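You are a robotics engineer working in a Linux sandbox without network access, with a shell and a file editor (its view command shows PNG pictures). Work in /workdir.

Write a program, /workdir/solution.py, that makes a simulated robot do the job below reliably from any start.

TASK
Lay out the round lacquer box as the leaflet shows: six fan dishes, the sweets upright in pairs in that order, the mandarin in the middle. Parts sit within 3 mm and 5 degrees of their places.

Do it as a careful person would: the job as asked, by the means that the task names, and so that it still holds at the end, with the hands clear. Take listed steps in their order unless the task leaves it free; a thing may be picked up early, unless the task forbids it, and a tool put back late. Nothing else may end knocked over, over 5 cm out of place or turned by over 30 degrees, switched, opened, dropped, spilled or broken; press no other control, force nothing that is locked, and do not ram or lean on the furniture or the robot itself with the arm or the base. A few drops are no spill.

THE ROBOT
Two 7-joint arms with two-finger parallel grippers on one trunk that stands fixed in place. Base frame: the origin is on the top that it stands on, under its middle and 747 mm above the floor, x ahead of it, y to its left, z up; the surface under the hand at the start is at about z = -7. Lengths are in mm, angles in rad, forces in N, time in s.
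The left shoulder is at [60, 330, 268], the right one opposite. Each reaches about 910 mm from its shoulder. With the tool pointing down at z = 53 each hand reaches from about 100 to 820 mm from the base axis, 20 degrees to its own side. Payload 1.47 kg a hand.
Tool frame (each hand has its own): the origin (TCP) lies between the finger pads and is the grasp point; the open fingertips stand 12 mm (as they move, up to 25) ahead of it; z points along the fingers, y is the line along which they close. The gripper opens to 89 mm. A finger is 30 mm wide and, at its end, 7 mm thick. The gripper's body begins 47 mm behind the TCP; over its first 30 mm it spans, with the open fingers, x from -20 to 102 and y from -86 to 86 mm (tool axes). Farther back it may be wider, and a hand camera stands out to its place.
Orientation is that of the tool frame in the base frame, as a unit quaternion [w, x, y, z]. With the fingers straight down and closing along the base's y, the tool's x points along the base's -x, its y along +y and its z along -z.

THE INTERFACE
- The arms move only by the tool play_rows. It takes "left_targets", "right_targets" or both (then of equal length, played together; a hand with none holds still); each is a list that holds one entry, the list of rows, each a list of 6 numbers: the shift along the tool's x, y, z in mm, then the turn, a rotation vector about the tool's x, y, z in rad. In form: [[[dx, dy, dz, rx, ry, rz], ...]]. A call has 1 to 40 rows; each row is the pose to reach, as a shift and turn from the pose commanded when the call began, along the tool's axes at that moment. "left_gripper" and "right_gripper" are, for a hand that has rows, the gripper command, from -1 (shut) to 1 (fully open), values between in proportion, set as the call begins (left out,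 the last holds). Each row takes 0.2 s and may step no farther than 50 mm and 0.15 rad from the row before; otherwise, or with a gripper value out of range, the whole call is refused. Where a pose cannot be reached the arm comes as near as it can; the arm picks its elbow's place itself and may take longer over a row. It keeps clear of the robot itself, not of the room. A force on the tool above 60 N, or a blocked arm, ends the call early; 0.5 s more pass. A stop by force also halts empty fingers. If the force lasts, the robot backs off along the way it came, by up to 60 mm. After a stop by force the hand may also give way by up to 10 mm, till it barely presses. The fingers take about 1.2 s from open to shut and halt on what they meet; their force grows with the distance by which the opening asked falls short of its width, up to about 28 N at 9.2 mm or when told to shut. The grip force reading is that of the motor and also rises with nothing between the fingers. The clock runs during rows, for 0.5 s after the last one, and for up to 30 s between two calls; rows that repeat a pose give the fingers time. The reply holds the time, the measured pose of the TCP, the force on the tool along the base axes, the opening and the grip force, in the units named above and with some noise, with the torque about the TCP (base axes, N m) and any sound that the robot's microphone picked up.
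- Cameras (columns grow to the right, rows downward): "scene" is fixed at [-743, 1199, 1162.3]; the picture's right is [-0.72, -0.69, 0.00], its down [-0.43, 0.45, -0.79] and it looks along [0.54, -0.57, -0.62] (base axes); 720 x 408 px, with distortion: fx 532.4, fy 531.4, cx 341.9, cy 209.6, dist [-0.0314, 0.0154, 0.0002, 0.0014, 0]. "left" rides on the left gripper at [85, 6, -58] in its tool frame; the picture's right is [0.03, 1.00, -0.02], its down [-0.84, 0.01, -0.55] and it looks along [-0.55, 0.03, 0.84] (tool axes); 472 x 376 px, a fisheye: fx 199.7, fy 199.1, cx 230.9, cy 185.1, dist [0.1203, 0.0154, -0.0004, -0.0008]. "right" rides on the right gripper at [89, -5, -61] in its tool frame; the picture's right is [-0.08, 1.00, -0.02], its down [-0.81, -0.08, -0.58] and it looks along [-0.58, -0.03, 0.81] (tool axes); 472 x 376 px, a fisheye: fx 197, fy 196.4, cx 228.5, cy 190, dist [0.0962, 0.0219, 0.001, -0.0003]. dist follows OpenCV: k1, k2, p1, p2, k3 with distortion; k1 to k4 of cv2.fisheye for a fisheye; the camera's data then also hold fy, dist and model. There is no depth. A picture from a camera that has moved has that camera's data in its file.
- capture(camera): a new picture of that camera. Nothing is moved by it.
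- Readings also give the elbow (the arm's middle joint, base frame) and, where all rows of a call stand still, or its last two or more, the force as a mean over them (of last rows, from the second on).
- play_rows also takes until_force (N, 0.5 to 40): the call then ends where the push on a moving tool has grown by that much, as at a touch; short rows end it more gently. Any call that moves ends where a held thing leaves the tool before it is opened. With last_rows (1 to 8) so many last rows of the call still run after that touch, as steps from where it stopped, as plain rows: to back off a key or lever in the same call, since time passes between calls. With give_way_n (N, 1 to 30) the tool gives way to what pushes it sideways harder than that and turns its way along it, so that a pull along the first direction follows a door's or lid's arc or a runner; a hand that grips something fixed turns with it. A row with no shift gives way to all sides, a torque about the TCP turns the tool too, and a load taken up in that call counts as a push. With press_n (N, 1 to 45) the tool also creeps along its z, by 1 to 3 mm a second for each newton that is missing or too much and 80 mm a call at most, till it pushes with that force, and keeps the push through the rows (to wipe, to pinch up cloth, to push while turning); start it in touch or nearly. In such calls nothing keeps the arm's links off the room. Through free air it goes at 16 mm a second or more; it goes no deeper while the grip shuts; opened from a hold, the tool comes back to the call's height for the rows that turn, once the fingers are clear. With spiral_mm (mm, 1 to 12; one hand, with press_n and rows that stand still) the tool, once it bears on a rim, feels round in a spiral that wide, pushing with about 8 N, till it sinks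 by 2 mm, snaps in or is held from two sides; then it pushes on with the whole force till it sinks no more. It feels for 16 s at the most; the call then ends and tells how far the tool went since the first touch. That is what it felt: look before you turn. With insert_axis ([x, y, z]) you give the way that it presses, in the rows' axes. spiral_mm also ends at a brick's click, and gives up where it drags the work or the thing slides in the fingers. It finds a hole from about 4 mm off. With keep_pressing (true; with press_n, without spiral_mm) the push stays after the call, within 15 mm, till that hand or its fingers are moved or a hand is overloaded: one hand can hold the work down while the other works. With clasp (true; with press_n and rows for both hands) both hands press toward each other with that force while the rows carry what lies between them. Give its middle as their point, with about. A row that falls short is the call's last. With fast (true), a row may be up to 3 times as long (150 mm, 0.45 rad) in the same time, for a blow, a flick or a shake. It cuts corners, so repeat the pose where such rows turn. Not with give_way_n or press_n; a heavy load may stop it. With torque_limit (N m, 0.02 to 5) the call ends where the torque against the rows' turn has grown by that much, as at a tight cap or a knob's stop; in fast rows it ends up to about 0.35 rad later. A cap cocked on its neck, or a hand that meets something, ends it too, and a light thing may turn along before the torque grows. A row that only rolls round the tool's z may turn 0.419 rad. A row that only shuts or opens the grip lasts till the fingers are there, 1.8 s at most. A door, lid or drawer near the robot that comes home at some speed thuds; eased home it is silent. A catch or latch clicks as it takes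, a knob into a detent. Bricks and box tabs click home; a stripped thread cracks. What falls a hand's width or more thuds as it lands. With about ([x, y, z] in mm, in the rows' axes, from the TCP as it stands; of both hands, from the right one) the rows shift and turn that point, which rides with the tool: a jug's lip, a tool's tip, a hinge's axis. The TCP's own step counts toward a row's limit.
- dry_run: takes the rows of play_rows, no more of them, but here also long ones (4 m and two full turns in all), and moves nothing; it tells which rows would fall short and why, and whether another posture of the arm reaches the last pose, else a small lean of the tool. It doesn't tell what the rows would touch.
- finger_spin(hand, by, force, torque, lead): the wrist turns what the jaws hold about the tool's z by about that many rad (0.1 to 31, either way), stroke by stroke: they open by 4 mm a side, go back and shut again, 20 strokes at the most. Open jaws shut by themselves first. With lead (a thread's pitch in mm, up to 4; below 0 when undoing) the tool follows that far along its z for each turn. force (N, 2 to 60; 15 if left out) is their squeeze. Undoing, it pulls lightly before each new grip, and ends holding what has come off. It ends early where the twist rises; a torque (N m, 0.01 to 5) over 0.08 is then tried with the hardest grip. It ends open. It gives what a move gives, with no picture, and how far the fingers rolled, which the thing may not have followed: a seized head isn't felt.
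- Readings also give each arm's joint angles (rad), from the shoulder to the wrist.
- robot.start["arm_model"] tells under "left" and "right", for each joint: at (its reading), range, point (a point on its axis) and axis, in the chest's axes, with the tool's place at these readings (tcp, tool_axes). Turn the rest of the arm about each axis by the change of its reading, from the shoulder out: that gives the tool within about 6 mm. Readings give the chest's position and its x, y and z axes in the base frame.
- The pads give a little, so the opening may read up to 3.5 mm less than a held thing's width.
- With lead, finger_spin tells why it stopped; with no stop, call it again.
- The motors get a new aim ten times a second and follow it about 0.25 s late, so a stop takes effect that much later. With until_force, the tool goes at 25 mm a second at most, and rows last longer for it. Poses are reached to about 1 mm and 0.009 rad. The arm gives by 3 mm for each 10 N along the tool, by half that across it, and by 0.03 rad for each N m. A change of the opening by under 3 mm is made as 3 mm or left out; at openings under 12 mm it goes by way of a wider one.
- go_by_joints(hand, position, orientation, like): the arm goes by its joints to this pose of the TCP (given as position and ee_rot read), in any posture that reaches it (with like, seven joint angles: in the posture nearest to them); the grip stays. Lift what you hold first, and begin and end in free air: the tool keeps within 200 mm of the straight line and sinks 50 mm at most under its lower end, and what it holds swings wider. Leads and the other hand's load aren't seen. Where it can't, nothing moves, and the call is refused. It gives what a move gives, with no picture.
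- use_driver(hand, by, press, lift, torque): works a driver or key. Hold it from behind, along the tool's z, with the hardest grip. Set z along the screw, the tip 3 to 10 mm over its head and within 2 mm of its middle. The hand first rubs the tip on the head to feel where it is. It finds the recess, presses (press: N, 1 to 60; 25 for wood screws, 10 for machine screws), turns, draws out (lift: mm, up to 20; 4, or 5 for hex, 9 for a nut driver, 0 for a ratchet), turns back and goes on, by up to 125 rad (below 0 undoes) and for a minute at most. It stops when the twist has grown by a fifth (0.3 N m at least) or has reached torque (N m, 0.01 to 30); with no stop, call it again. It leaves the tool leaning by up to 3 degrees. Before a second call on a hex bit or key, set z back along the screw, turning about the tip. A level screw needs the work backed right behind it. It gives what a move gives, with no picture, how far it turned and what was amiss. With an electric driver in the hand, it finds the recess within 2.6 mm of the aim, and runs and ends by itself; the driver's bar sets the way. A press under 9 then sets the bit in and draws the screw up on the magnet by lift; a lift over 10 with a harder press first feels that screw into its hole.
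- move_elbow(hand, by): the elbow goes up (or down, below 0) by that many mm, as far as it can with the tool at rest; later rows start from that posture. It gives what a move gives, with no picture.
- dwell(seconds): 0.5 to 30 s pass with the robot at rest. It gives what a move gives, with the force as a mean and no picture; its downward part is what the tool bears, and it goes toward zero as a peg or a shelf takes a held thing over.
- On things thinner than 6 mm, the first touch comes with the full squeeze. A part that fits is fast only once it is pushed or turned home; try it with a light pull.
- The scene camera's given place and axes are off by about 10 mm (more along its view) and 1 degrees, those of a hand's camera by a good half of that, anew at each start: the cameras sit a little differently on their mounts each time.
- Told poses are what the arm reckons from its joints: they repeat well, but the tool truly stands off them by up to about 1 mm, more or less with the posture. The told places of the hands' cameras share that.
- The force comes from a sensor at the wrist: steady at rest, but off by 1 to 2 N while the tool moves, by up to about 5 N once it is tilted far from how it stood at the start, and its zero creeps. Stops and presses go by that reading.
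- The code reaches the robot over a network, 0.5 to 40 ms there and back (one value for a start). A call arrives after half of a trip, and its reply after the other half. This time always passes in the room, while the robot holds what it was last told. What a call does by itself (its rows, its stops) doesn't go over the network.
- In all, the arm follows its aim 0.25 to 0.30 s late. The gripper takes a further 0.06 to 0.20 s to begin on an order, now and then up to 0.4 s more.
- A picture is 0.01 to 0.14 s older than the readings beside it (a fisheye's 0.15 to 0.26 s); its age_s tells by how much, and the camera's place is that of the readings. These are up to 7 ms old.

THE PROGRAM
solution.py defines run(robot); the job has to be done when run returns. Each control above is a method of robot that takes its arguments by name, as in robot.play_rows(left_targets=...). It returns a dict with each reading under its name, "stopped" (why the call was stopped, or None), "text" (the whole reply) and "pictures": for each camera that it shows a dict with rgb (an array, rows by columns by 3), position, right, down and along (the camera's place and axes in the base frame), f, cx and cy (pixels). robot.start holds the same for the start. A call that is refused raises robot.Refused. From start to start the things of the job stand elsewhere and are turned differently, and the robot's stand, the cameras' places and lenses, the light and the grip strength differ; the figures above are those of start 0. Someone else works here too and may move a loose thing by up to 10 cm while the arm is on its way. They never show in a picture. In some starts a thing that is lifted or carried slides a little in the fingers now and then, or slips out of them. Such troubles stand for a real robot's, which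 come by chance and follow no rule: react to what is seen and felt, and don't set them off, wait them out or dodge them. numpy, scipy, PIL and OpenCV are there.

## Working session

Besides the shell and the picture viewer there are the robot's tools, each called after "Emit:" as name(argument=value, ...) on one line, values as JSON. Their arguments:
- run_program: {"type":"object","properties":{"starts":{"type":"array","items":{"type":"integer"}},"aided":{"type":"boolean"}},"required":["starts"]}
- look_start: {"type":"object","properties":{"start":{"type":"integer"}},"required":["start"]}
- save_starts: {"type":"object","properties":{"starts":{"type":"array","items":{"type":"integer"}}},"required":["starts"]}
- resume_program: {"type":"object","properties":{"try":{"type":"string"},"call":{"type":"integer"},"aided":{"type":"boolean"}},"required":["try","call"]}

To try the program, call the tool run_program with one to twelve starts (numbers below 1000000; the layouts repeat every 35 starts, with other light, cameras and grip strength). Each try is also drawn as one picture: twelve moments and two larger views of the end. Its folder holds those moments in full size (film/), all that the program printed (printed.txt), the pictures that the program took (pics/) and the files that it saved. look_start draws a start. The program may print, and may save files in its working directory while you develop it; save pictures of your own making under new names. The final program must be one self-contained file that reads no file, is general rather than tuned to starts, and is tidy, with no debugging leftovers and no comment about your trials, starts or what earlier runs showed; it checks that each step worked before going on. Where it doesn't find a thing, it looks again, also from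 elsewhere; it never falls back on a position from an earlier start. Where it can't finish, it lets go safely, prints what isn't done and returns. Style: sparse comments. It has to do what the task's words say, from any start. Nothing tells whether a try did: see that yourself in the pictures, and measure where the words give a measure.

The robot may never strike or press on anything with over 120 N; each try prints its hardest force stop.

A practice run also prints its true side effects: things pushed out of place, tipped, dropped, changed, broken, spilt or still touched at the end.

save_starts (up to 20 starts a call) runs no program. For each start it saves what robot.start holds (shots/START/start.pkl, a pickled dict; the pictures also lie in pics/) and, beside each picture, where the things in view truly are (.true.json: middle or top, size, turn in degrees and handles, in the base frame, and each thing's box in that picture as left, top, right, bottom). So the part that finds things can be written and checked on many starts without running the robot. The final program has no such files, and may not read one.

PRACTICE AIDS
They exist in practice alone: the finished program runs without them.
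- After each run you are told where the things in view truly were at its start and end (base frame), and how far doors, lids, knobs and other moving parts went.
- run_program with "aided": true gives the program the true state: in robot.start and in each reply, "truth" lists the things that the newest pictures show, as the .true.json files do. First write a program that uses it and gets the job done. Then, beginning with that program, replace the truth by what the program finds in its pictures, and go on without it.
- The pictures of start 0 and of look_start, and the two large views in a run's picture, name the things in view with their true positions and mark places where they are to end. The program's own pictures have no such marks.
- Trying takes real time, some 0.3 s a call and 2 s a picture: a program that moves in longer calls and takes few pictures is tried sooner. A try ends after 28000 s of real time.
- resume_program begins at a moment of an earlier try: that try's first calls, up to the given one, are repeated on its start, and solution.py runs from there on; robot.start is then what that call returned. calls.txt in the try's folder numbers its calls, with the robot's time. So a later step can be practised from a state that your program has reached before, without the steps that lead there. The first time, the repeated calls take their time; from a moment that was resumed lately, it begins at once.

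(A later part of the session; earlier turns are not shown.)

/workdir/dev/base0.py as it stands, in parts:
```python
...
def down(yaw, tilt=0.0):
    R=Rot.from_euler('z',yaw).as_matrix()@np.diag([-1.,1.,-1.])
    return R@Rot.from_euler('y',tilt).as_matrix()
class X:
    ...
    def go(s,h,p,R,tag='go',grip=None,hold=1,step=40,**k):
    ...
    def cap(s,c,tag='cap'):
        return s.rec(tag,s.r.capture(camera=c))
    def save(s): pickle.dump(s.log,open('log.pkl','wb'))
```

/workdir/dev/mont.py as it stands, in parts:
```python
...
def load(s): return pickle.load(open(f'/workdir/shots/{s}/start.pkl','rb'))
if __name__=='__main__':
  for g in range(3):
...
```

Emit:
run_program(starts=[0], aided=true)

```text
start 0: the program ran to its end; ended at 28 s after 20 calls; force stops 0; side effects: none; picture: runs/004_start0/film.png
truly, at the start (base frame, mm): round lacquer box middle [345.0, 169.0, 4.0], turned -86.0 degrees; fan dish middle [201.0, 371.0, 5.0], turned 47.0 degrees; fan dish middle [167.0, 509.0, 5.0], turned -104.0 degrees; fan dish middle [321.0, 399.0, 5.0], turned -73.0 degrees; fan dish middle [307.0, 550.0, 5.0], turned -100.0 degrees; fan dish middle [436.0, 427.0, 5.0], turned -96.0 degrees; fan dish middle [550.0, 570.0, 5.0], turned -18.0 degrees; sesame ball middle [300.0, -17.0, 12.0], turned -140.0 degrees; green tea ball middle [146.0, -31.0, 12.0], turned 80.0 degrees; green tea ball middle [192.0, -21.0, 12.0], turned -65.0 degrees; cocoa cookie middle [132.0, -139.0, 7.0], turned -103.0 degrees; cocoa cookie middle [251.0, -41.0, 7.0], turned 94.0 degrees; rose coconut ball middle [293.0, -165.0, 12.0], turned 4.0 degrees; rose coconut ball middle [325.0, -93.0, 12.0], turned -21.0 degrees; almond cookie middle [244.0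, -151.0, 7.0], turned -132.0 degrees; almond cookie middle [220.0, -108.0, 7.0], turned -129.0 degrees
truly, at the end (base frame, mm): round lacquer box middle [345.0, 169.0, 4.0], turned -86.0 degrees; fan dish middle [201.0, 371.0, 5.0], turned 47.0 degrees; fan dish middle [167.0, 509.0, 5.0], turned -104.0 degrees; fan dish middle [321.0, 399.0, 5.0], turned -73.0 degrees; fan dish middle [307.0, 550.0, 5.0], turned -100.0 degrees; fan dish middle [436.0, 427.0, 5.0], turned -96.0 degrees; fan dish middle [550.0, 570.0, 5.0], turned -18.0 degrees; sesame ball middle [300.0, -17.0, 12.0], turned -140.0 degrees; green tea ball middle [146.0, -31.0, 12.0], turned 80.0 degrees; green tea ball middle [192.0, -21.0, 12.0], turned -65.0 degrees; cocoa cookie middle [132.0, -139.0, 7.0], turned -103.0 degrees; cocoa cookie middle [251.0, -41.0, 7.0], turned 94.0 degrees; rose coconut ball middle [293.0, -165.0, 12.0], turned 4.0 degrees; rose coconut ball middle [325.0, -93.0, 12.0], turned -21.0 degrees; almond cookie middle [244.0, -151.0, 7.0], turned -132.0 degrees; almond cookie middle [220.0, -108.0, 7.0], turned -129.0 degrees
me': 'almond cookie', 'centre': [244.0, -151.0, 7.0], 'size': [34.0, 34.0, 18.0], 'yaw': -132.0, 'tilt': 0, 'foot_top_z': [-2.0, 16.0]}], 'pictures': {}}
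a left err [-0.2 -0.2  0.2] [0. 0. 0.] None [] J [-0.97 -0.86  0.96  2.14  0.67  1.58  2.93] F [-0.1, 0.0, -0.1] w 88.7 0.1 t 3.9 1.1
leaf left err [ 0.2  0.1 -0.2] [-0.002  0.    -0.   ] None [] J [-1.   -0.91  1.25  2.42  1.02  0.94  2.8 ] F [-0.4, -0.3, 0.0] w 88.7 0.0 t 5.4 0.7
leaf left err [-0.6  0.3  0. ] [-0.002 -0.002 -0.   ] None [] J [-1.14 -0.87  1.45  2.4   1.14  0.82  2.73] F [-0.2, -0.4, -0.1] w 88.7 0.1 t 6.5 0.8
box left err [0.2 0.1 0.7] [0.006 0.004 0.004] None [] J [-0.98 -0.86  1.28  2.42  0.88  1.22  2.9 ] F [0.0, -0.1, -0.1] w 88.7 0.2 t 7.9 0.7
box left err [ 0.5  0.1 -0.5] [-0.002 -0.002 -0.006] None [] J [-1.   -0.85  1.47  2.55  1.05  1.04  2.84] F [0.1, -0.1, 0.1] w 88.7 0.1 t 9.0 0.6
box left err [0.  0.1 0.1] [-0.002 -0.001  0.001] None [] J [-1.69 -0.78  1.83  2.01  0.74  1.62  2.9 ] F [0.4, 0.4, -0.2] w 88.7 0.0 t 10.7 0.8
up left err [-0.2 -0.5  0. ] [ 0.002 -0.002  0.004] None [] J [-0.9  -0.96  1.1   2.4   0.84  1.4   2.9 ] F [0.0, -0.1, -0.1] w 88.7 0.0 t 12.5 1.1
dish left err [ 0.   0.7 -0.1] [-0.002  0.     0.002] None [] J [-1.16 -0.8   0.89  2.71  0.67  1.11  2.35] F [0.2, -0.2, -0.1] w 88.7 0.1 t 14.4 0.9
dish left err [-0.1 -0.9  0.2] [ 0.004  0.002 -0.008] None [] J [-1.19 -0.61  1.12  2.89  0.85  0.75  2.28] F [0.0, -0.2, -0.1] w 88.7 0.1 t 15.7 0.6
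dish left err [ 0.5  0.7 -0.6] [-0.006  0.004  0.004] None [] J [-1.21 -0.6   1.12  2.88  0.84  0.75  2.29] F [-0.1, -0.2, -0.1] w 44.4 0.0 t 17.5 0.8
dish left err [0.  0.  0.1] [ 0.002 -0.004  0.004] None [] J [-1.19 -0.61  1.11  2.89  0.85  0.75  2.29] F [-0.1, 0.0, -0.2] w 0.0 23.1 t 19.2 1.1
dish left err [-0.1 -0.1  0.4] [ 0.    -0.002 -0.004] None [] J [-1.12 -0.95  0.72  2.68  0.59  1.31  2.33] F [-0.1, -0.2, -0.2] w 88.7 0.0 t 21.5 1.2
tray right err [-0.3 -0.3  0.6] [0. 0. 0.] None [] J [ 0.55 -0.34  0.17  2.46  0.06  1.02 -2.47] F [0.0, 0.1, -0.1] w 88.7 0.1 t 23.1 0.8
tray right err [-0.5  0.8 -0.5] [0.    0.    0.002] None [] J [ 0.62 -0.3   0.25  2.75  0.11  0.68 -2.37] F [0.0, 0.0, 0.0] w 88.7 0.1 t 24.4 0.9
tray right err [0.6 0.2 0.1] [ 0.    -0.002 -0.006] None [] J [ 0.61  0.07  0.3   2.52 -0.04  0.55 -2.19] F [-0.1, -0.1, 0.2] w 88.7 0.1 t 25.7 0.7
tray right err [ 0.5 -0.7 -0.2] [ 0.002  0.004 -0.002] None [] J [ 0.42 -0.49 -0.    2.59  0.    1.05 -2.72] F [-0.2, 0.1, 0.0] w 88.7 0.1 t 27.6 1.0
```

```bash
cd /workdir; ls -R runs/004_start0; cut -c1-900 runs/004_start0/printed.txt | head -70; cat runs/004_start0/calls.txt | cut -c1-200 | head
```

```text
runs/004_start0:
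calls.txt
film
film.png
log.pkl
pics
printed.txt
solution.py

runs/004_start0/film:
00_0s.png
01_5s.png
02_5s.png
03_11s.png
04_11s.png
05_17s.png
06_17s.png
07_23s.png
08_23s.png
09_28s.png
10_28s.png
11_28s.png

runs/004_start0/pics:
000_left.json
000_left.png
000_right.json
000_right.png
000_scene.json
000_scene.png
002_right.json
002_right.png
024_scene.json
024_scene.png
['Refused', 'start']
[{'name': 'round lacquer box', 'centre': [345.0, 169.0, 4.0], 'size': [255.0, 255.0, 20.0], 'yaw': -86.0, 'tilt': 0, 'foot_top_z': [-7.0, 14.0]}, {'name': 'fan dish', 'centre': [201.0, 371.0, 5.0], 'size': [113.0, 68.0, 24.0], 'yaw': 47.0, 'tilt': 0, 'foot_top_z': [-7.0, 17.0]}, {'name': 'fan dish', 'centre': [167.0, 509.0, 5.0], 'size': [113.0, 68.0, 24.0], 'yaw': -104.0, 'tilt': 0, 'foot_top_z': [-7.0, 17.0]}, {'name': 'fan dish', 'centre': [321.0, 399.0, 5.0], 'size': [113.0, 68.0, 24.0], 'yaw': -73.0, 'tilt': 0, 'foot_top_z': [-7.0, 17.0]}, {'name': 'fan dish', 'centre': [307.0, 550.0, 5.0], 'size': [113.0, 68.0, 24.0], 'yaw': -100.0, 'tilt': 0, 'foot_top_z': [-7.0, 17.0]}, {'name': 'fan dish', 'centre': [436.0, 427.0, 5.0], 'size': [113.0, 68.0, 24.0], 'yaw': -96.0, 'tilt': 0, 'foot_top_z': [-7.0, 17.0]}, {'name': 'fan dish', 'centre': [550.0, 570.0, 5.0], 'size': [113.0, 68.0, 24.0
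go right err [-0.4 -0.6 -0.3] [ 0.002 -0.002  0.   ] None [] J [ 0.49 -0.24  0.09  2.08  0.02  1.29 -2.57] F [0.0, 0.0, 0.1] w 88.7 0.2 t 1.6 0.8
clock: 1.6
left_position: [462.5, 442.9, 272.5]
left_ee_rot: [0.0, -0.001, 1.0, 0.0]
left_force: [-0.1, 0.0, -0.1]
left_torque: [0.0, -0.01, 0.0]
left_width: 88.7
left_finger_force: 0.0
left_joint angles: [-1.093, -0.274, 0.738, 2.119, 0.195, 1.236, 2.704]
left_elbow: [71.9, 275.8, 560.9]
right_position: [399.6, -100.6, 299.7]
right_ee_rot: [0.001, 0.0, 1.0, 0.001]
right_force: [0.0, 0.0, 0.1]
right_torque: [0.0, 0.0, 0.0]
right_width: 88.7
right_finger_force: 0.2
right_joint angles: [0.489, -0.236, 0.093, 2.082, 0.023, 1.293, -2.567]
right_elbow: [41.8, -333.8, 565.0]
right joints allow a turn about the tool's z of: [5.76, -0.524]
chest position: [0.1, -0.2, 268.1]
chest axes: [[1.0, -0.0001, 0.0], [0.0001, 1.0, 0.0], [0.0, 0.0, 1.0]]
{'stopped': None, 'clock': 1.6, 'left_position': [462.5, 442.9, 272.5], 'left_ee_rot': [0.0, -0.001, 1.0, 0.0], 'left_force': [-0.1, 0.0, -0.1], 'left_torque': [0.0, -0.01, 0.0], 'left_width': 88.7, 'left_finger_force': 0.0, 'left_joint angles': [-1.093, -0.274, 0.738, 2.119, 0.195, 1.236, 2.704], 'left_elbow': [71.9, 275.8, 560.9], 'right_position': [399.6, -100.6, 299.7], 'right_ee_rot': [0.001, 0.0, 1.0, 0.001], 'right_force': [0.0, 0.0, 0.1], 'right_torque': [0.0, 0.0, 0.0], 'right_width': 88.7, 'right_finger_force': 0.2, 'right_joint angles': [0.489, -0.236, 0.093, 2.082, 0.023, 1.293, -2.567], 'right_elbow': [41.8, -333.8, 565.0], "right joints allow a turn about the tool's z of": [5.76, -0.524], 'chest position': [0.1, -0.2, 268.1], 'chest axes': [[1.0, -0.0001, 0.0], [0.0001, 1.0, 0.0], [0.0, 0.0, 1.0]], 'truth': [{'name': 'round lacquer box', 'centre': [345.0, 169.0, 4.0], 'size
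taken
dict_keys(['stopped', 'text', 'taken', 'truth', 'pictures'])
{'stopped': None, 'text': 'left hand would fall short: row 2, 3, 4 (row 2: the arm is stretched; short by 637.0 mm and 0.0 rad; another posture of the arm reaches the last pose)', 'left hand would fall short': 'row 2, 3, 4 (row 2: the arm is stretched; short by 637.0 mm and 0.0 rad; another posture of the arm reaches the last pose)', 'truth': [{'name': 'round lacquer box', 'centre': [345.0, 169.0, 4.0], 'size': [255.0, 255.0, 20.0], 'yaw': -86.0, 'tilt': 0, 'foot_top_z': [-7.0, 14.0]}, {'name': 'fan dish', 'centre': [201.0, 371.0, 5.0], 'size': [113.0, 68.0, 24.0], 'yaw': 47.0, 'tilt': 0, 'foot_top_z': [-7.0, 17.0]}, {'name': 'fan dish', 'centre': [167.0, 509.0, 5.0], 'size': [113.0, 68.0, 24.0], 'yaw': -104.0, 'tilt': 0, 'foot_top_z': [-7.0, 17.0]}, {'name': 'fan dish', 'centre': [321.0, 399.0, 5.0], 'size': [113.0, 68.0, 24.0], 'yaw': -73.0, 'tilt': 0, 'foot_top_z': [-7.0, 17.0]}, {'na
a left err [-0.2 -0.2  0.2] [0. 0. 0.] None [] J [-0.97 -0.86  0.96  2.14  0.67  1.58  2.93] F [-0.1, 0.0, -0.1] w 88.7 0.1 t 3.9 1.1
leaf left err [ 0.2  0.1 -0.2] [-0.002  0.    -0.   ] None [] J [-1.   -0.91  1.25  2.42  1.02  0.94  2.8 ] F [-0.4, -0.3, 0.0] w 88.7 0.0 t 5.4 0.7
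leaf left err [-0.6  0.3  0. ] [-0.002 -0.002 -0.   ] None [] J [-1.14 -0.87  1.45  2.4   1.14  0.82  2.73] F [-0.2, -0.4, -0.1] w 88.7 0.1 t 6.5 0.8
box left err [0.2 0.1 0.7] [0.006 0.004 0.004] None [] J [-0.98 -0.86  1.28  2.42  0.88  1.22  2.9 ] F [0.0, -0.1, -0.1] w 88.7 0.2 t 7.9 0.7
box left err [ 0.5  0.1 -0.5] [-0.002 -0.002 -0.006] None [] J [-1.   -0.85  1.47  2.55  1.05  1.04  2.84] F [0.1, -0.1, 0.1] w 88.7 0.1 t 9.0 0.6
box left err [0.  0.1 0.1] [-0.002 -0.001  0.001] None [] J [-1.69 -0.78  1.83  2.01  0.74  1.62  2.9 ] F [0.4, 0.4, -0.2] w 88.7 0.0 t 10.7 0.8
up left err [-0.2 -0.5  0. ] [ 0.002 -0.002  0.004] None [] J [-0.9  -0.96  1.1   2.4   0.84  1.4   2.9 ] F [0.0, -0.1, -0.1] w 88.7 0.0 t 12.5 1.1
dish left err [ 0.   0.7 -0.1] [-0.002  0.     0.002] None [] J [-1.16 -0.8   0.89  2.71  0.67  1.11  2.35] F [0.2, -0.2, -0.1] w 88.7 0.1 t 14.4 0.9
dish left err [-0.1 -0.9  0.2] [ 0.004  0.002 -0.008] None [] J [-1.19 -0.61  1.12  2.89  0.85  0.75  2.28] F [0.0, -0.2, -0.1] w 88.7 0.1 t 15.7 0.6
dish left err [ 0.5  0.7 -0.6] [-0.006  0.004  0.004] None [] J [-1.21 -0.6   1.12  2.88  0.84  0.75  2.29] F [-0.1, -0.2, -0.1] w 44.4 0.0 t 17.5 0.8
dish left err [0.  0.  0.1] [ 0.002 -0.004  0.004] None [] J [-1.19 -0.61  1.11  2.89  0.85  0.75  2.29] F [-0.1, 0.0, -0.2] w 0.0 23.1 t 19.2 1.1
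dish left err [-0.1 -0.1  0.4] [ 0.    -0.002 -0.004] None [] J [-1.12 -0.95  0.72  2.68  0.59  1.31  2.33] F [-0.1, -0.2, -0.2] w 88.7 0.0 t 21.5 1.2
tray right err [-0.3 -0.3  0.6] [0. 0. 0.] None [] J [ 0.55 -0.34  0.17  2.46  0.06  1.02 -2.47] F [0.0, 0.1, -0.1] w 88.7 0.1 t 23.1 0.8
tray right err [-0.5  0.8 -0.5] [0.    0.    0.002] None [] J [ 0.62 -0.3   0.25  2.75  0.11  0.68 -2.37] F [0.0, 0.0, 0.0] w 88.7 0.1 t 24.4 0.9
tray right err [0.6 0.2 0.1] [ 0.    -0.002 -0.006] None [] J [ 0.61  0.07  0.3   2.52 -0.04  0.55 -2.19] F [-0.1, -0.1, 0.2] w 88.7 0.1 t 25.7 0.7
tray right err [ 0.5 -0.7 -0.2] [ 0.002  0.004 -0.002] None [] J [ 0.42 -0.49 -0.    2.59  0.    1.05 -2.72] F [-0.2, 0.1, 0.0] w 88.7 0.1 t 27.6 1.0
1 1.6 s play_rows
2 1.6 s capture
3 1.6 s dry_run
4 3.9 s play_rows
5 5.4 s play_rows
6 6.5 s play_rows
7 7.9 s play_rows
8 9.0 s play_rows
9 10.7 s play_rows
10 12.5 s play_rows
```

View /workdir/runs/004_start0/film.png

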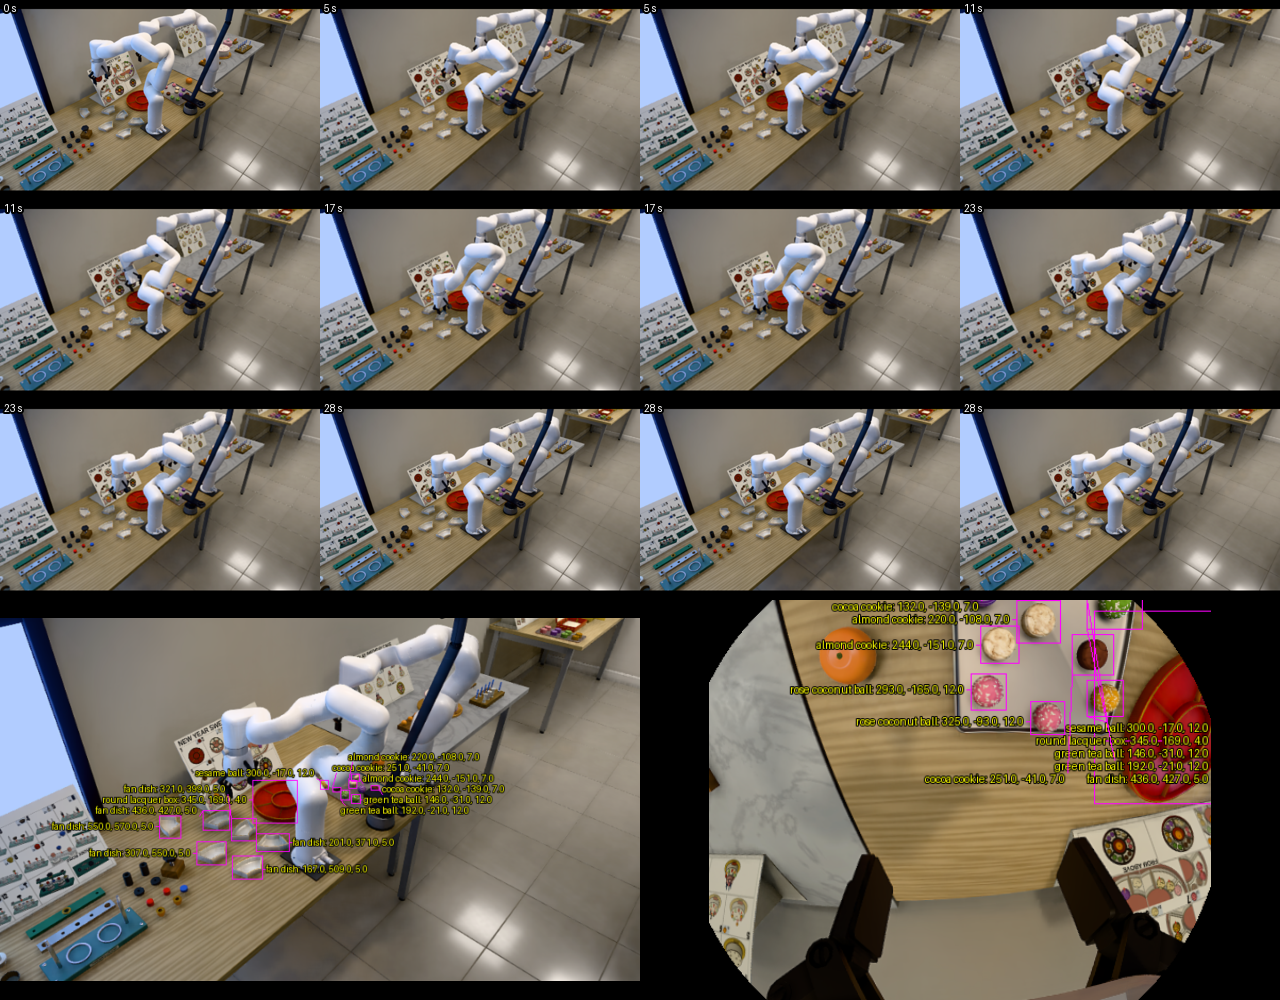

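```bash
cd /workdir; cat dev/base0.py > solution.py; cat >> solution.py <<'E'
def run(robot):
    x=X(robot)
    def g(h,p,R,tag,**k):
        x.go(h,p,R,tag,**k); x.cap(h,tag)
    g('right',[400,-100,300],down(0),'r')
    g('left',[400,180,300],down(0),'a')
    g('left',[480,180,200],down(0,-0.35),'leaf')
    g('left',[500,180,150],down(0,-0.35),'leaf')
    g('left',[400,170,150],down(0),'box')
    g('left',[380,170,80],down(0),'box')
    g('left',[400,170,100],down(0,0.55),'box')
    x.go('left',[380,170,200],down(0),'up')
    g('left',[345,399,150],down(0),'dish')
    g('left',[321,399,60],down(0),'dish')
    g('left',[321,399,60],down(0),'dish',grip=0.0,hold=5)
    g('left',[321,399,60],down(0),'dish',grip=-1,hold=5)
    x.go('left',[321,399,200],down(0),'dish',grip=1,hold=5)
    g('right',[330,-90,200],down(0),'tray')
    g('right',[270,-90,100],down(0),'tray')
    g('right',[300,-17,60],down(0),'tray')
    g('right',[350,-200,200],down(0),'tray')
    x.save()
E
cat > dev/view.py <<'E'
import sys,pickle,numpy as np,cv2
from PIL import Image
def pics(run):
    out=[]
    for i,(tag,r) in enumerate(pickle.load(open(f'/workdir/runs/{run}/log.pkl','rb'))):
        for c,p in r.get('pictures',{}).items():
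            if tag!='start': out.append((i,tag,c,p))
    return out
def sheet(ims,path,cols=3,scale=1.4,rot=True):
    o=[]
    for t,im in ims:
        if rot: im=im[::-1,::-1]
        im=cv2.resize(np.ascontiguousarray(im),None,fx=scale,fy=scale,interpolation=cv2.INTER_CUBIC)
        cv2.putText(im,str(t),(5,22),0,0.7,(255,255,0),2); o.append(im)
    H=max(i.shape[0] for i in o);W=max(i.shape[1] for i in o)
    o=[np.pad(i,((0,H-i.shape[0]),(0,W-i.shape[1]),(0,0))) for i in o]
    while len(o)%cols: o.append(o[0]*0)
    Image.fromarray(np.vstack([np.hstack(o[i:i+cols]) for i in range(0,len(o),cols)])).save(path)
if __name__=='__main__':
    P=pics(sys.argv[1]); sel=eval(sys.argv[2]) if len(sys.argv)>2 else range(len(P))
    sheet([(f'{k} {P[k][1]}',P[k][3]['rgb']) for k in sel],'/workdir/tmp/a.png',int(sys.argv[3]) if len(sys.argv)>3 else 3,float(sys.argv[4]) if len(sys.argv)>4 else 1.4)
E
```

```text
(no output)
```

Emit:
run_program(starts=[0], aided=true)

```text
start 0: the program ran to its end; ended at 28 s after 32 calls; force stops 0; side effects: none; picture: runs/005_start0/film.png
truly, at the start (base frame, mm): round lacquer box middle [345.0, 169.0, 4.0], turned -86.0 degrees; fan dish middle [201.0, 371.0, 5.0], turned 47.0 degrees; fan dish middle [167.0, 509.0, 5.0], turned -104.0 degrees; fan dish middle [321.0, 399.0, 5.0], turned -73.0 degrees; fan dish middle [307.0, 550.0, 5.0], turned -100.0 degrees; fan dish middle [436.0, 427.0, 5.0], turned -96.0 degrees; fan dish middle [550.0, 570.0, 5.0], turned -18.0 degrees; sesame ball middle [300.0, -17.0, 12.0], turned -140.0 degrees; green tea ball middle [146.0, -31.0, 12.0], turned 80.0 degrees; green tea ball middle [192.0, -21.0, 12.0], turned -65.0 degrees; cocoa cookie middle [132.0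, -139.0, 7.0], turned -103.0 degrees; cocoa cookie middle [251.0, -41.0, 7.0], turned 94.0 degrees; rose coconut ball middle [293.0, -165.0, 12.0], turned 4.0 degrees; rose coconut ball middle [325.0, -93.0, 12.0], turned -21.0 degrees; almond cookie middle [244.0, -151.0, 7.0], turned -132.0 degrees; almond cookie middle [220.0, -108.0, 7.0], turned -129.0 degrees
truly, at the end (base frame, mm): round lacquer box middle [345.0, 169.0, 4.0], turned -86.0 degrees; fan dish middle [201.0, 371.0, 5.0], turned 47.0 degrees; fan dish middle [167.0, 509.0, 5.0], turned -104.0 degrees; fan dish middle [290.0, 422.0, 5.0], turned -74.0 degrees; fan dish middle [307.0, 550.0, 5.0], turned -100.0 degrees; fan dish middle [436.0, 427.0, 5.0], turned -96.0 degrees; fan dish middle [550.0, 570.0, 5.0], turned -18.0 degrees; sesame ball middle [300.0, -17.0, 12.0], turned -140.0 degrees; green tea ball middle [146.0, -31.0, 12.0], turned 80.0 degrees; green tea ball middle [192.0, -21.0, 12.0], turned -65.0 degrees; cocoa cookie middle [132.0, -139.0, 7.0], turned -103.0 degrees; cocoa cookie middle [251.0, -41.0, 7.0], turned 94.0 degrees; rose coconut ball middle [293.0, -165.0, 12.0], turned 4.0 degrees; rose coconut ball middle [325.0, -93.0, 12.0], turned -21.0 degrees; almond cookie middle [244.0, -151.0, 7.0], turned -132.0 degrees; almond cookie middle [220.0, -108.0, 7.0], turned -129.0 degrees
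.4 -0.6 -0.3] [ 0.002 -0.002  0.   ] None [] J [ 0.49 -0.24  0.09  2.08  0.02  1.29 -2.57] F [0.0, 0.0, 0.1] w 88.7 0.2 t 1.6 0.8
a left err [-0.4  0.   0.3] [0.    0.    0.002] None [] J [-0.96 -0.86  0.96  2.14  0.66  1.58  2.93] F [-0.1, 0.2, 0.0] w 88.7 0.1 t 3.7 1.0
leaf left err [ 0.5  0.1 -0.3] [ 0.004  0.    -0.001] None [] J [-1.01 -0.92  1.25  2.41  1.03  0.95  2.8 ] F [-0.3, -0.3, -0.1] w 88.7 0.1 t 5.3 0.7
leaf left err [-0.3 -0.5 -0.3] [-0.004 -0.002 -0.001] None [] J [-1.14 -0.86  1.45  2.4   1.14  0.81  2.74] F [-0.2, -0.3, 0.0] w 88.7 0.0 t 6.4 0.6
box left err [0.2 0.6 0.2] [ 0.004 -0.002 -0.006] None [] J [-0.98 -0.87  1.28  2.43  0.89  1.22  2.88] F [-0.1, -0.1, -0.2] w 88.7 0.1 t 7.8 0.6
box left err [-0.8 -0.6  0.1] [-0.002  0.006  0.004] None [] J [-1.   -0.85  1.47  2.54  1.04  1.05  2.85] F [0.1, -0.2, 0.0] w 88.7 0.1 t 8.9 0.5
box left err [0.3 0.1 0.7] [-0.003 -0.001  0.003] None [] J [-1.69 -0.78  1.83  2.01  0.74  1.61  2.9 ] F [0.3, 0.4, -0.2] w 88.7 0.1 t 10.7 0.8
up left err [ 0.1 -0.1 -0.6] [-0.004  0.002  0.   ] None [] J [-0.9  -0.96  1.1   2.4   0.84  1.4   2.89] F [0.0, -0.1, -0.1] w 88.7 0.1 t 12.4 0.8
dish left err [0.  0.5 0.8] [ 0.002 -0.004  0.   ] None [] J [-1.15 -0.8   0.88  2.72  0.67  1.1   2.35] F [0.0, -0.2, 0.0] w 88.7 0.1 t 14.3 1.0
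dish left err [ 0.2 -0.2  0.6] [ 0.     0.    -0.002] None [] J [-1.19 -0.61  1.11  2.88  0.85  0.76  2.29] F [0.0, -0.1, -0.1] w 88.7 0.0 t 15.7 0.8
dish left err [ 0.5 -0.2 -0.3] [ 0.002  0.    -0.002] None [] J [-1.2  -0.61  1.12  2.88  0.85  0.75  2.28] F [-0.1, -0.2, -0.2] w 44.4 0.0 t 17.4 0.8
dish left err [-0.5  0.6 -0.3] [ 0.002  0.    -0.002] None [] J [-1.2  -0.61  1.12  2.89  0.85  0.75  2.28] F [0.1, -0.2, -0.2] w 0.0 22.8 t 19.2 0.8
dish left err [ 0.4 -0.4  0.3] [-0.006  0.002  0.004] None [] J [-1.12 -0.94  0.72  2.68  0.59  1.32  2.34] F [-0.1, -0.1, -0.2] w 88.7 0.1 t 21.5 1.1
tray right err [-0.5 -0.2  0.2] [0.    0.    0.002] None [] J [ 0.55 -0.34  0.17  2.46  0.06  1.02 -2.47] F [0.0, -0.1, 0.1] w 88.7 0.0 t 23.1 1.0
tray right err [-0.2  0.3  0. ] [ 0.    -0.002 -0.008] None [] J [ 0.62 -0.3   0.25  2.75  0.11  0.69 -2.36] F [0.0, 0.0, -0.1] w 88.7 0.1 t 24.4 0.7
tray right err [ 0.6  0.5 -0.1] [ 0.    -0.002  0.   ] None [] J [ 0.61  0.07  0.3   2.52 -0.04  0.56 -2.19] F [-0.1, -0.1, 0.1] w 88.7 0.0 t 25.8 0.7
tray right err [ 0.5 -0.6  0. ] [0.    0.004 0.002] None [] J [ 0.42 -0.49  0.    2.59  0.    1.05 -2.73] F [-0.3, 0.1, 0.0] w 88.7 0.1 t 27.7 0.9
```

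```bash
cd /workdir; python3 dev/view.py 005_start0 "range(1,16)" 4 1.05
```

```text
Traceback (most recent call last):
  File "/workdir/dev/view.py", line 21, in <module>
    sheet([(f'{k} {P[k][1]}',P[k][3]['rgb']) for k in sel],'/workdir/tmp/a.png',int(sys.argv[3]) if len(sys.argv)>3 else 3,float(sys.argv[4]) if len(sys.argv)>4 else 1.4)
                   ~^^^
IndexError: list index out of range
```

View /workdir/tmp/a.png

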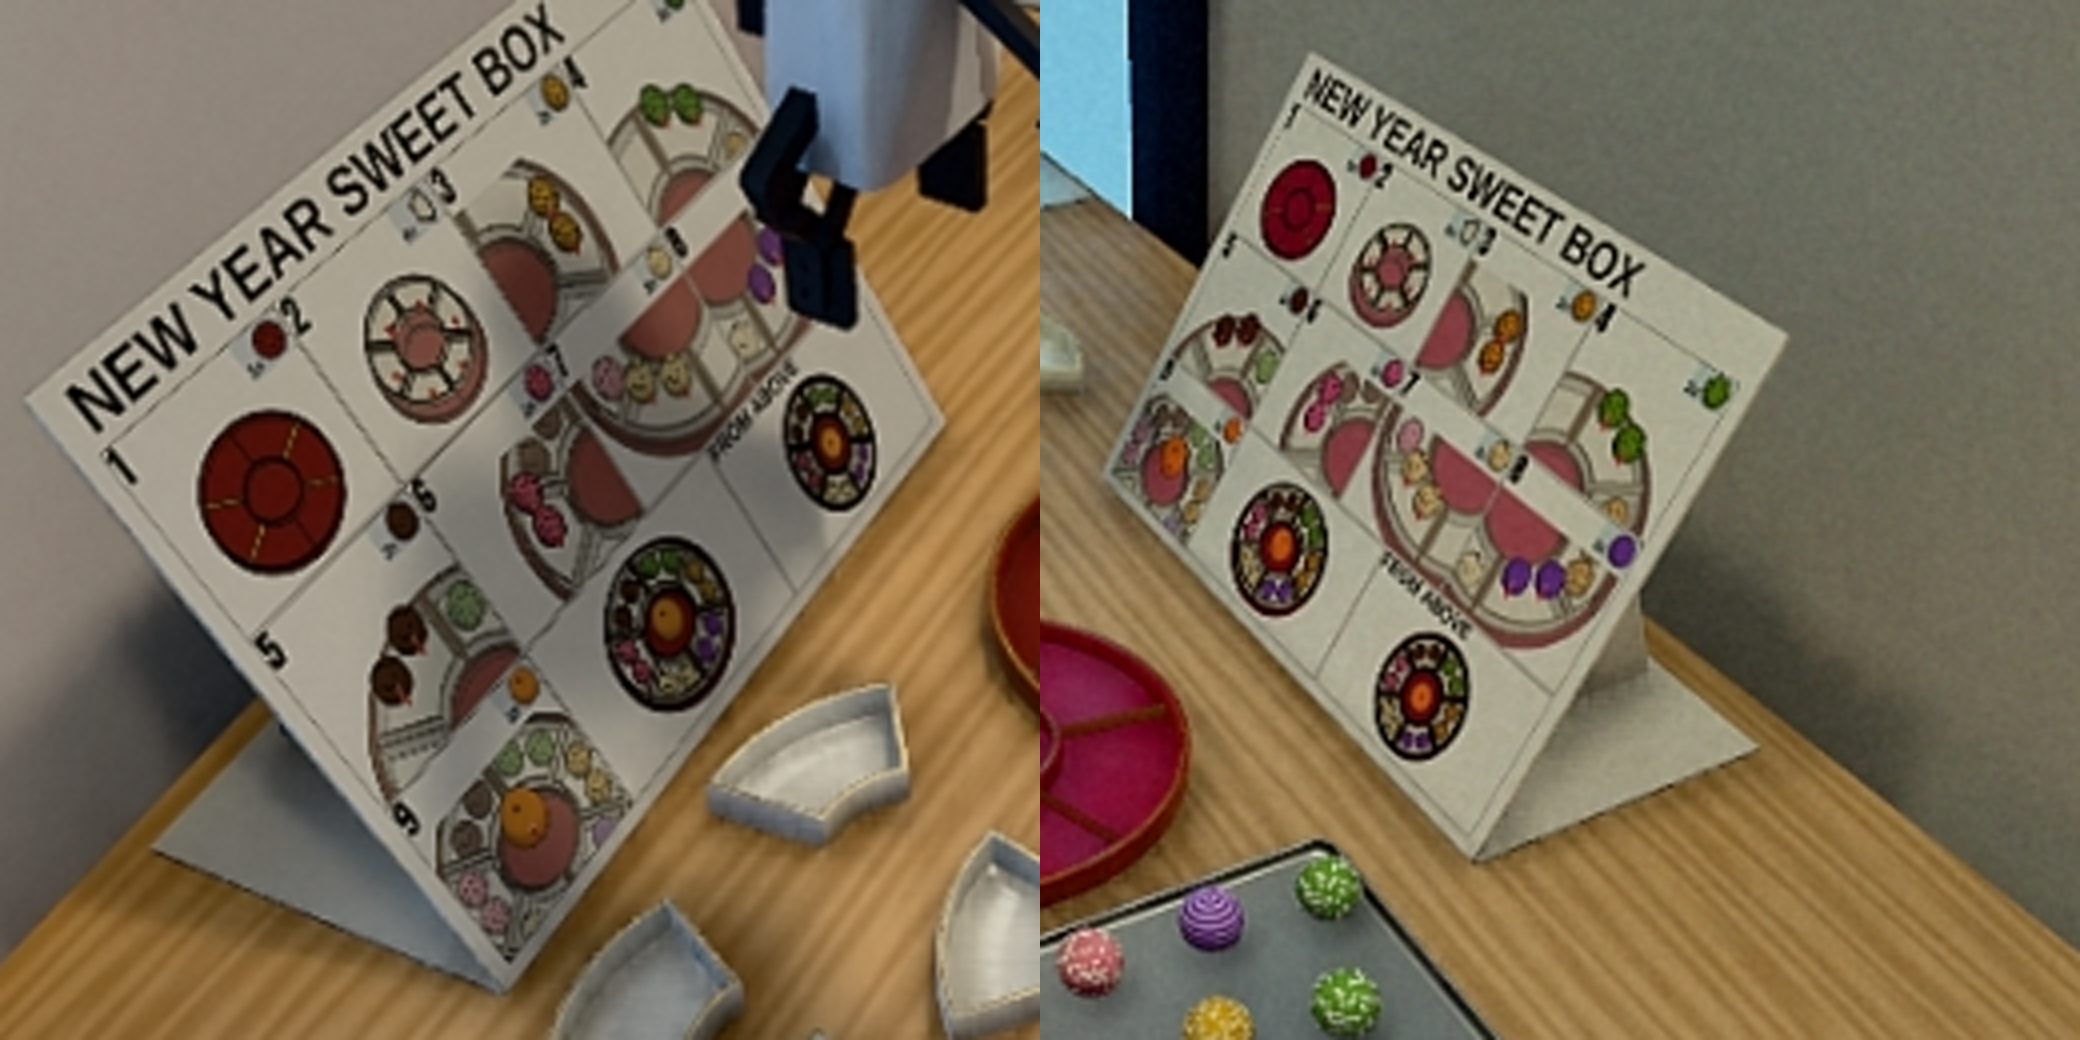

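```bash
cd /workdir; python3 dev/view.py 005_start0 "range(0,15)" 4 1.05
```

```text
(no output)
```

View /workdir/tmp/a.png

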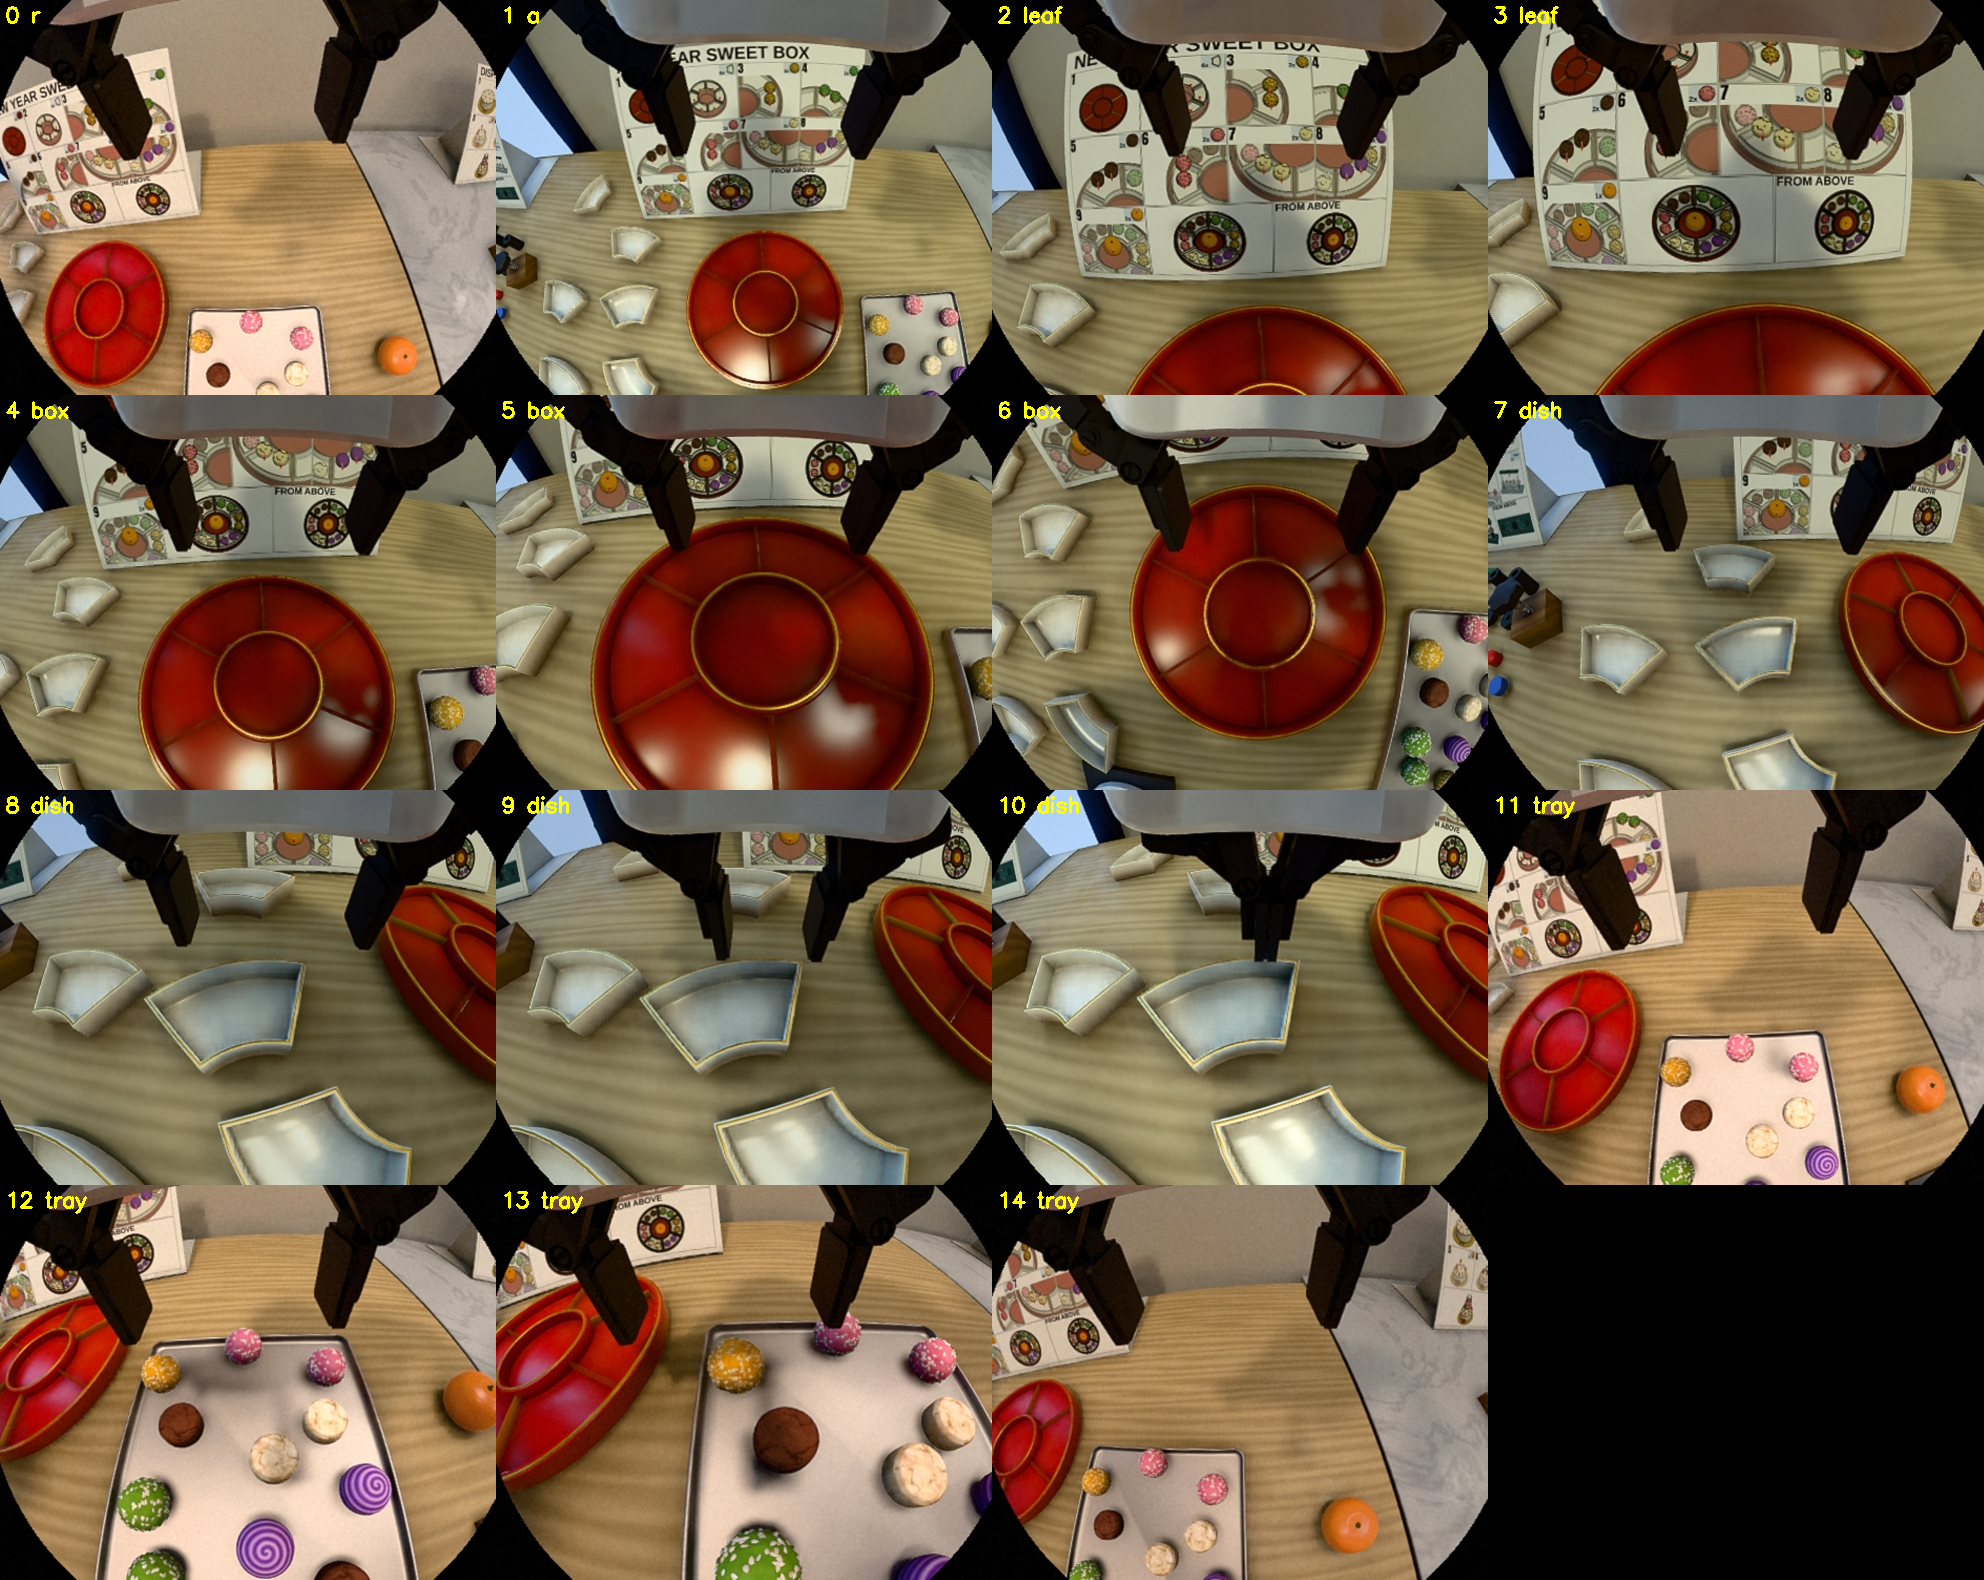

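```bash
cd /workdir; cat > dev/cam.py <<'E'
import numpy as np, cv2
class Cam:
    def __init__(s,p):
        s.p=np.array(p['position'],float); R=np.array([p['right'],p['down'],p['along']],float).T
        u,_,v=np.linalg.svd(R); s.R=u@v
        s.f=np.array([p['f'],p['fy']]); s.c=np.array([p['cx'],p['cy']]); s.k=np.array(p['dist'],float); s.fish=p['model']=='fisheye'; s.rgb=p['rgb']
    def proj(s,P):
        Q=(np.asarray(P,float)-s.p)@s.R
        if s.fish:
            r=np.hypot(Q[...,0],Q[...,1])+1e-9; t=np.arctan2(r,Q[...,2]); t2=t*t
            d=t*(1+t2*(s.k[0]+t2*(s.k[1]+t2*(s.k[2]+t2*s.k[3]))))
            return Q[...,:2]*(d/r)[...,None]*s.f+s.c
        x=Q[...,0]/Q[...,2];y=Q[...,1]/Q[...,2];r2=x*x+y*y;k=s.k
        g=1+r2*(k[0]+r2*(k[1]+r2*k[4]))
        return np.stack([x*g+2*k[2]*x*y+k[3]*(r2+2*x*x),y*g+k[2]*(r2+2*y*y)+2*k[3]*x*y],-1)*s.f+s.c
    def ray(s,uv):
        m=(np.asarray(uv,float)-s.c)/s.f; d=np.linalg.norm(m,axis=-1)+1e-12; t=d.copy()
        for _ in range(20):
            t2=t*t; t=t-(t*(1+t2*(s.k[0]+t2*(s.k[1]+t2*(s.k[2]+t2*s.k[3]))))-d)/(1+t2*(3*s.k[0]+t2*(5*s.k[1]+t2*7*s.k[2])))
        v=np.concatenate([m*(np.sin(t)/d)[...,None],np.cos(t)[...,None]],-1)
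        return v@s.R.T
    def plane(s,o,ex,ey,w,h):
        g=np.stack(np.meshgrid(np.arange(w),np.arange(h)),-1).astype(float)
        uv=s.proj(np.array(o)+g[...,:1]*np.array(ex)+g[...,1:]*np.array(ey)).astype(np.float32)
        return cv2.remap(s.rgb,uv[...,0],uv[...,1],cv2.INTER_CUBIC)
def tri(cs,uvs):
    A=np.zeros((3,3));b=np.zeros(3)
    for c,uv in zip(cs,uvs):
        d=c.ray(uv);M=np.eye(3)-np.outer(d,d);A+=M;b+=M@c.p
    return np.linalg.solve(A,b)
E
cat > tmp/t.py <<'E'
import sys; sys.path.insert(0,'dev')
from cam import *; from view import *
P=pics('005_start0'); C=[Cam(p[3]) for p in P]
sift=cv2.SIFT_create()
def kp(c):
    g=cv2.resize(cv2.cvtColor(c.rgb,cv2.COLOR_RGB2GRAY),None,fx=2,fy=2,interpolation=cv2.INTER_CUBIC)
    k,d=sift.detectAndCompute(g,None); return (np.array([a.pt for a in k])-0.5)/2,d
a,b=C[1],C[3]
ka,da=kp(a);kb,db=kp(b)
pts=[]
for m,n in cv2.BFMatcher().knnMatch(da,db,k=2):
    if m.distance<0.7*n.distance:
        X=tri([a,b],[ka[m.queryIdx],kb[m.trainIdx]])
        e=np.linalg.norm(a.proj(X)-ka[m.queryIdx])
        if e<3 and X[0]>480 and X[0]<800 and X[2]>0: pts.append(X)
pts=np.array(pts); print(np.round(pts))
for it in range(4):
    c=pts.mean(0); n=np.linalg.svd(pts-c)[2][2]; d=(pts-c)@n; pts=pts[abs(d)<2*d.std()]
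print(c,n,d.std())
E
python3 tmp/t.py
```

```text
[[562. -14.  14.]
 [601.  37. 116.]
 [542.  69.  19.]
 [563.  87.  65.]
 [566.  88.  69.]
 [560.  86.  57.]
 [555.  85.  48.]
 [549.  84.  36.]
 [539.  83.  15.]
 [543.  85.  25.]
 [559.  94.  57.]
 [555.  95.  52.]
 [551.  96.  42.]
 [539.  94.  24.]
 [545.  95.  31.]
 [538.  96.  22.]
 [606. 110. 139.]
 [621. 114. 164.]
 [553. 105.  46.]
 [540. 105.  28.]
 [555. 109.  48.]
 [601. 119. 135.]
 [611. 127. 149.]
 [566. 123.  78.]
 [566. 123.  78.]
 [608. 135. 145.]
 [571. 134.  88.]
 [606. 139. 142.]
 [586. 147. 112.]
 [615. 151. 159.]
 [632. 158. 188.]
 [587. 156. 113.]
 [620. 160. 168.]
 [597. 169. 134.]
 [598. 169. 134.]
 [583. 170. 118.]
 [620. 176. 173.]
 [590. 176. 122.]
 [596. 176. 129.]
 [597. 191. 136.]
 [604. 203. 152.]
 [606. 207. 152.]
 [594. 207. 134.]
 [597. 210. 139.]
 [610. 212. 159.]
 [590. 218. 129.]
 [594. 218. 135.]
 [542. 226.  56.]
 [522. 232.  30.]
 [536. 233.  49.]
 [596. 231. 139.]
 [597. 232. 143.]
 [552. 235.  75.]
 [520. 238.  29.]
 [554. 240.  71.]
 [542. 242.  55.]
 [561. 241.  85.]
 [549. 244.  66.]
 [525. 249.  32.]
 [622. 242. 183.]
 [622. 242. 183.]
 [536. 251.  45.]
 [545. 255.  62.]
 [623. 249. 185.]
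 [623. 257. 184.]
 [553. 266.  73.]
 [543. 268.  61.]
 [561. 275.  86.]
 [535. 316.  43.]
 [524. 328.  28.]
 [550. 322.  70.]
 [541. 324.  62.]
 [548. 324.  66.]
 [515. 339.  12.]
 [550. 332.  70.]
 [541. 338.  57.]
 [540. 360.  57.]
 [574. 358. 112.]
 [514. 383.  14.]
 [538. 383.  56.]
 [522. 391.  28.]
 [509. 406.   5.]
 [512. 404.  13.]
 [540. 396.  59.]
 [524. 408.  32.]
 [540. 404.  61.]
 [587. 409. 143.]
 [589. 410. 146.]
 [593. 411. 151.]]
[572.1530896  214.41808026  94.55759722] [ 0.86290245  0.0608652  -0.50169192] 1.3504742411925672
```

```bash
cd /workdir; cat dev/base0.py > solution.py; cat >> solution.py <<'E'
def run(robot):
    x=X(robot)
    def g(h,p,R,tag,**k):
        x.go(h,p,R,tag,**k); x.cap(h,tag)
    n=np.array([0.8629,0.0609,-0.5017]); c=np.array([572.15,214.4,94.56])
    ey=np.cross([0,0,1.],n); ey/=np.linalg.norm(ey); ex=np.cross(ey,n)
    R=np.array([ex,ey,n]).T
    def at(h,P,dist,tag):
        P=np.array(P,float); P=P-n*((P-c)@n)
        g(h,P-n*dist-R@[87,0,-60],R,tag)
    x.go('left',[400,500,280],down(0))
    x.go('right',[400,0,280],down(0))
    x.go('right',[450,60,220],R)
    at('right',[549,92,50],130,'fa')
    at('right',[549,92,42],92,'fa')
    at('right',[549,95,35],92,'fa')
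    at('right',[549,85,30],92,'fa')
    at('right',[549,100,25],90,'fa')
    at('right',[549,240,35],92,'persp')
    at('right',[549,245,25],92,'persp')
    at('right',[549,200,100],110,'s7')
    at('right',[549,80,100],110,'s8')
    at('right',[549,80,180],110,'s4')
    at('right',[549,180,180],110,'s3')
    at('right',[549,270,180],110,'s2')
    at('right',[549,270,110],110,'s6')
    x.save()
E
```

```text
(no output)
```

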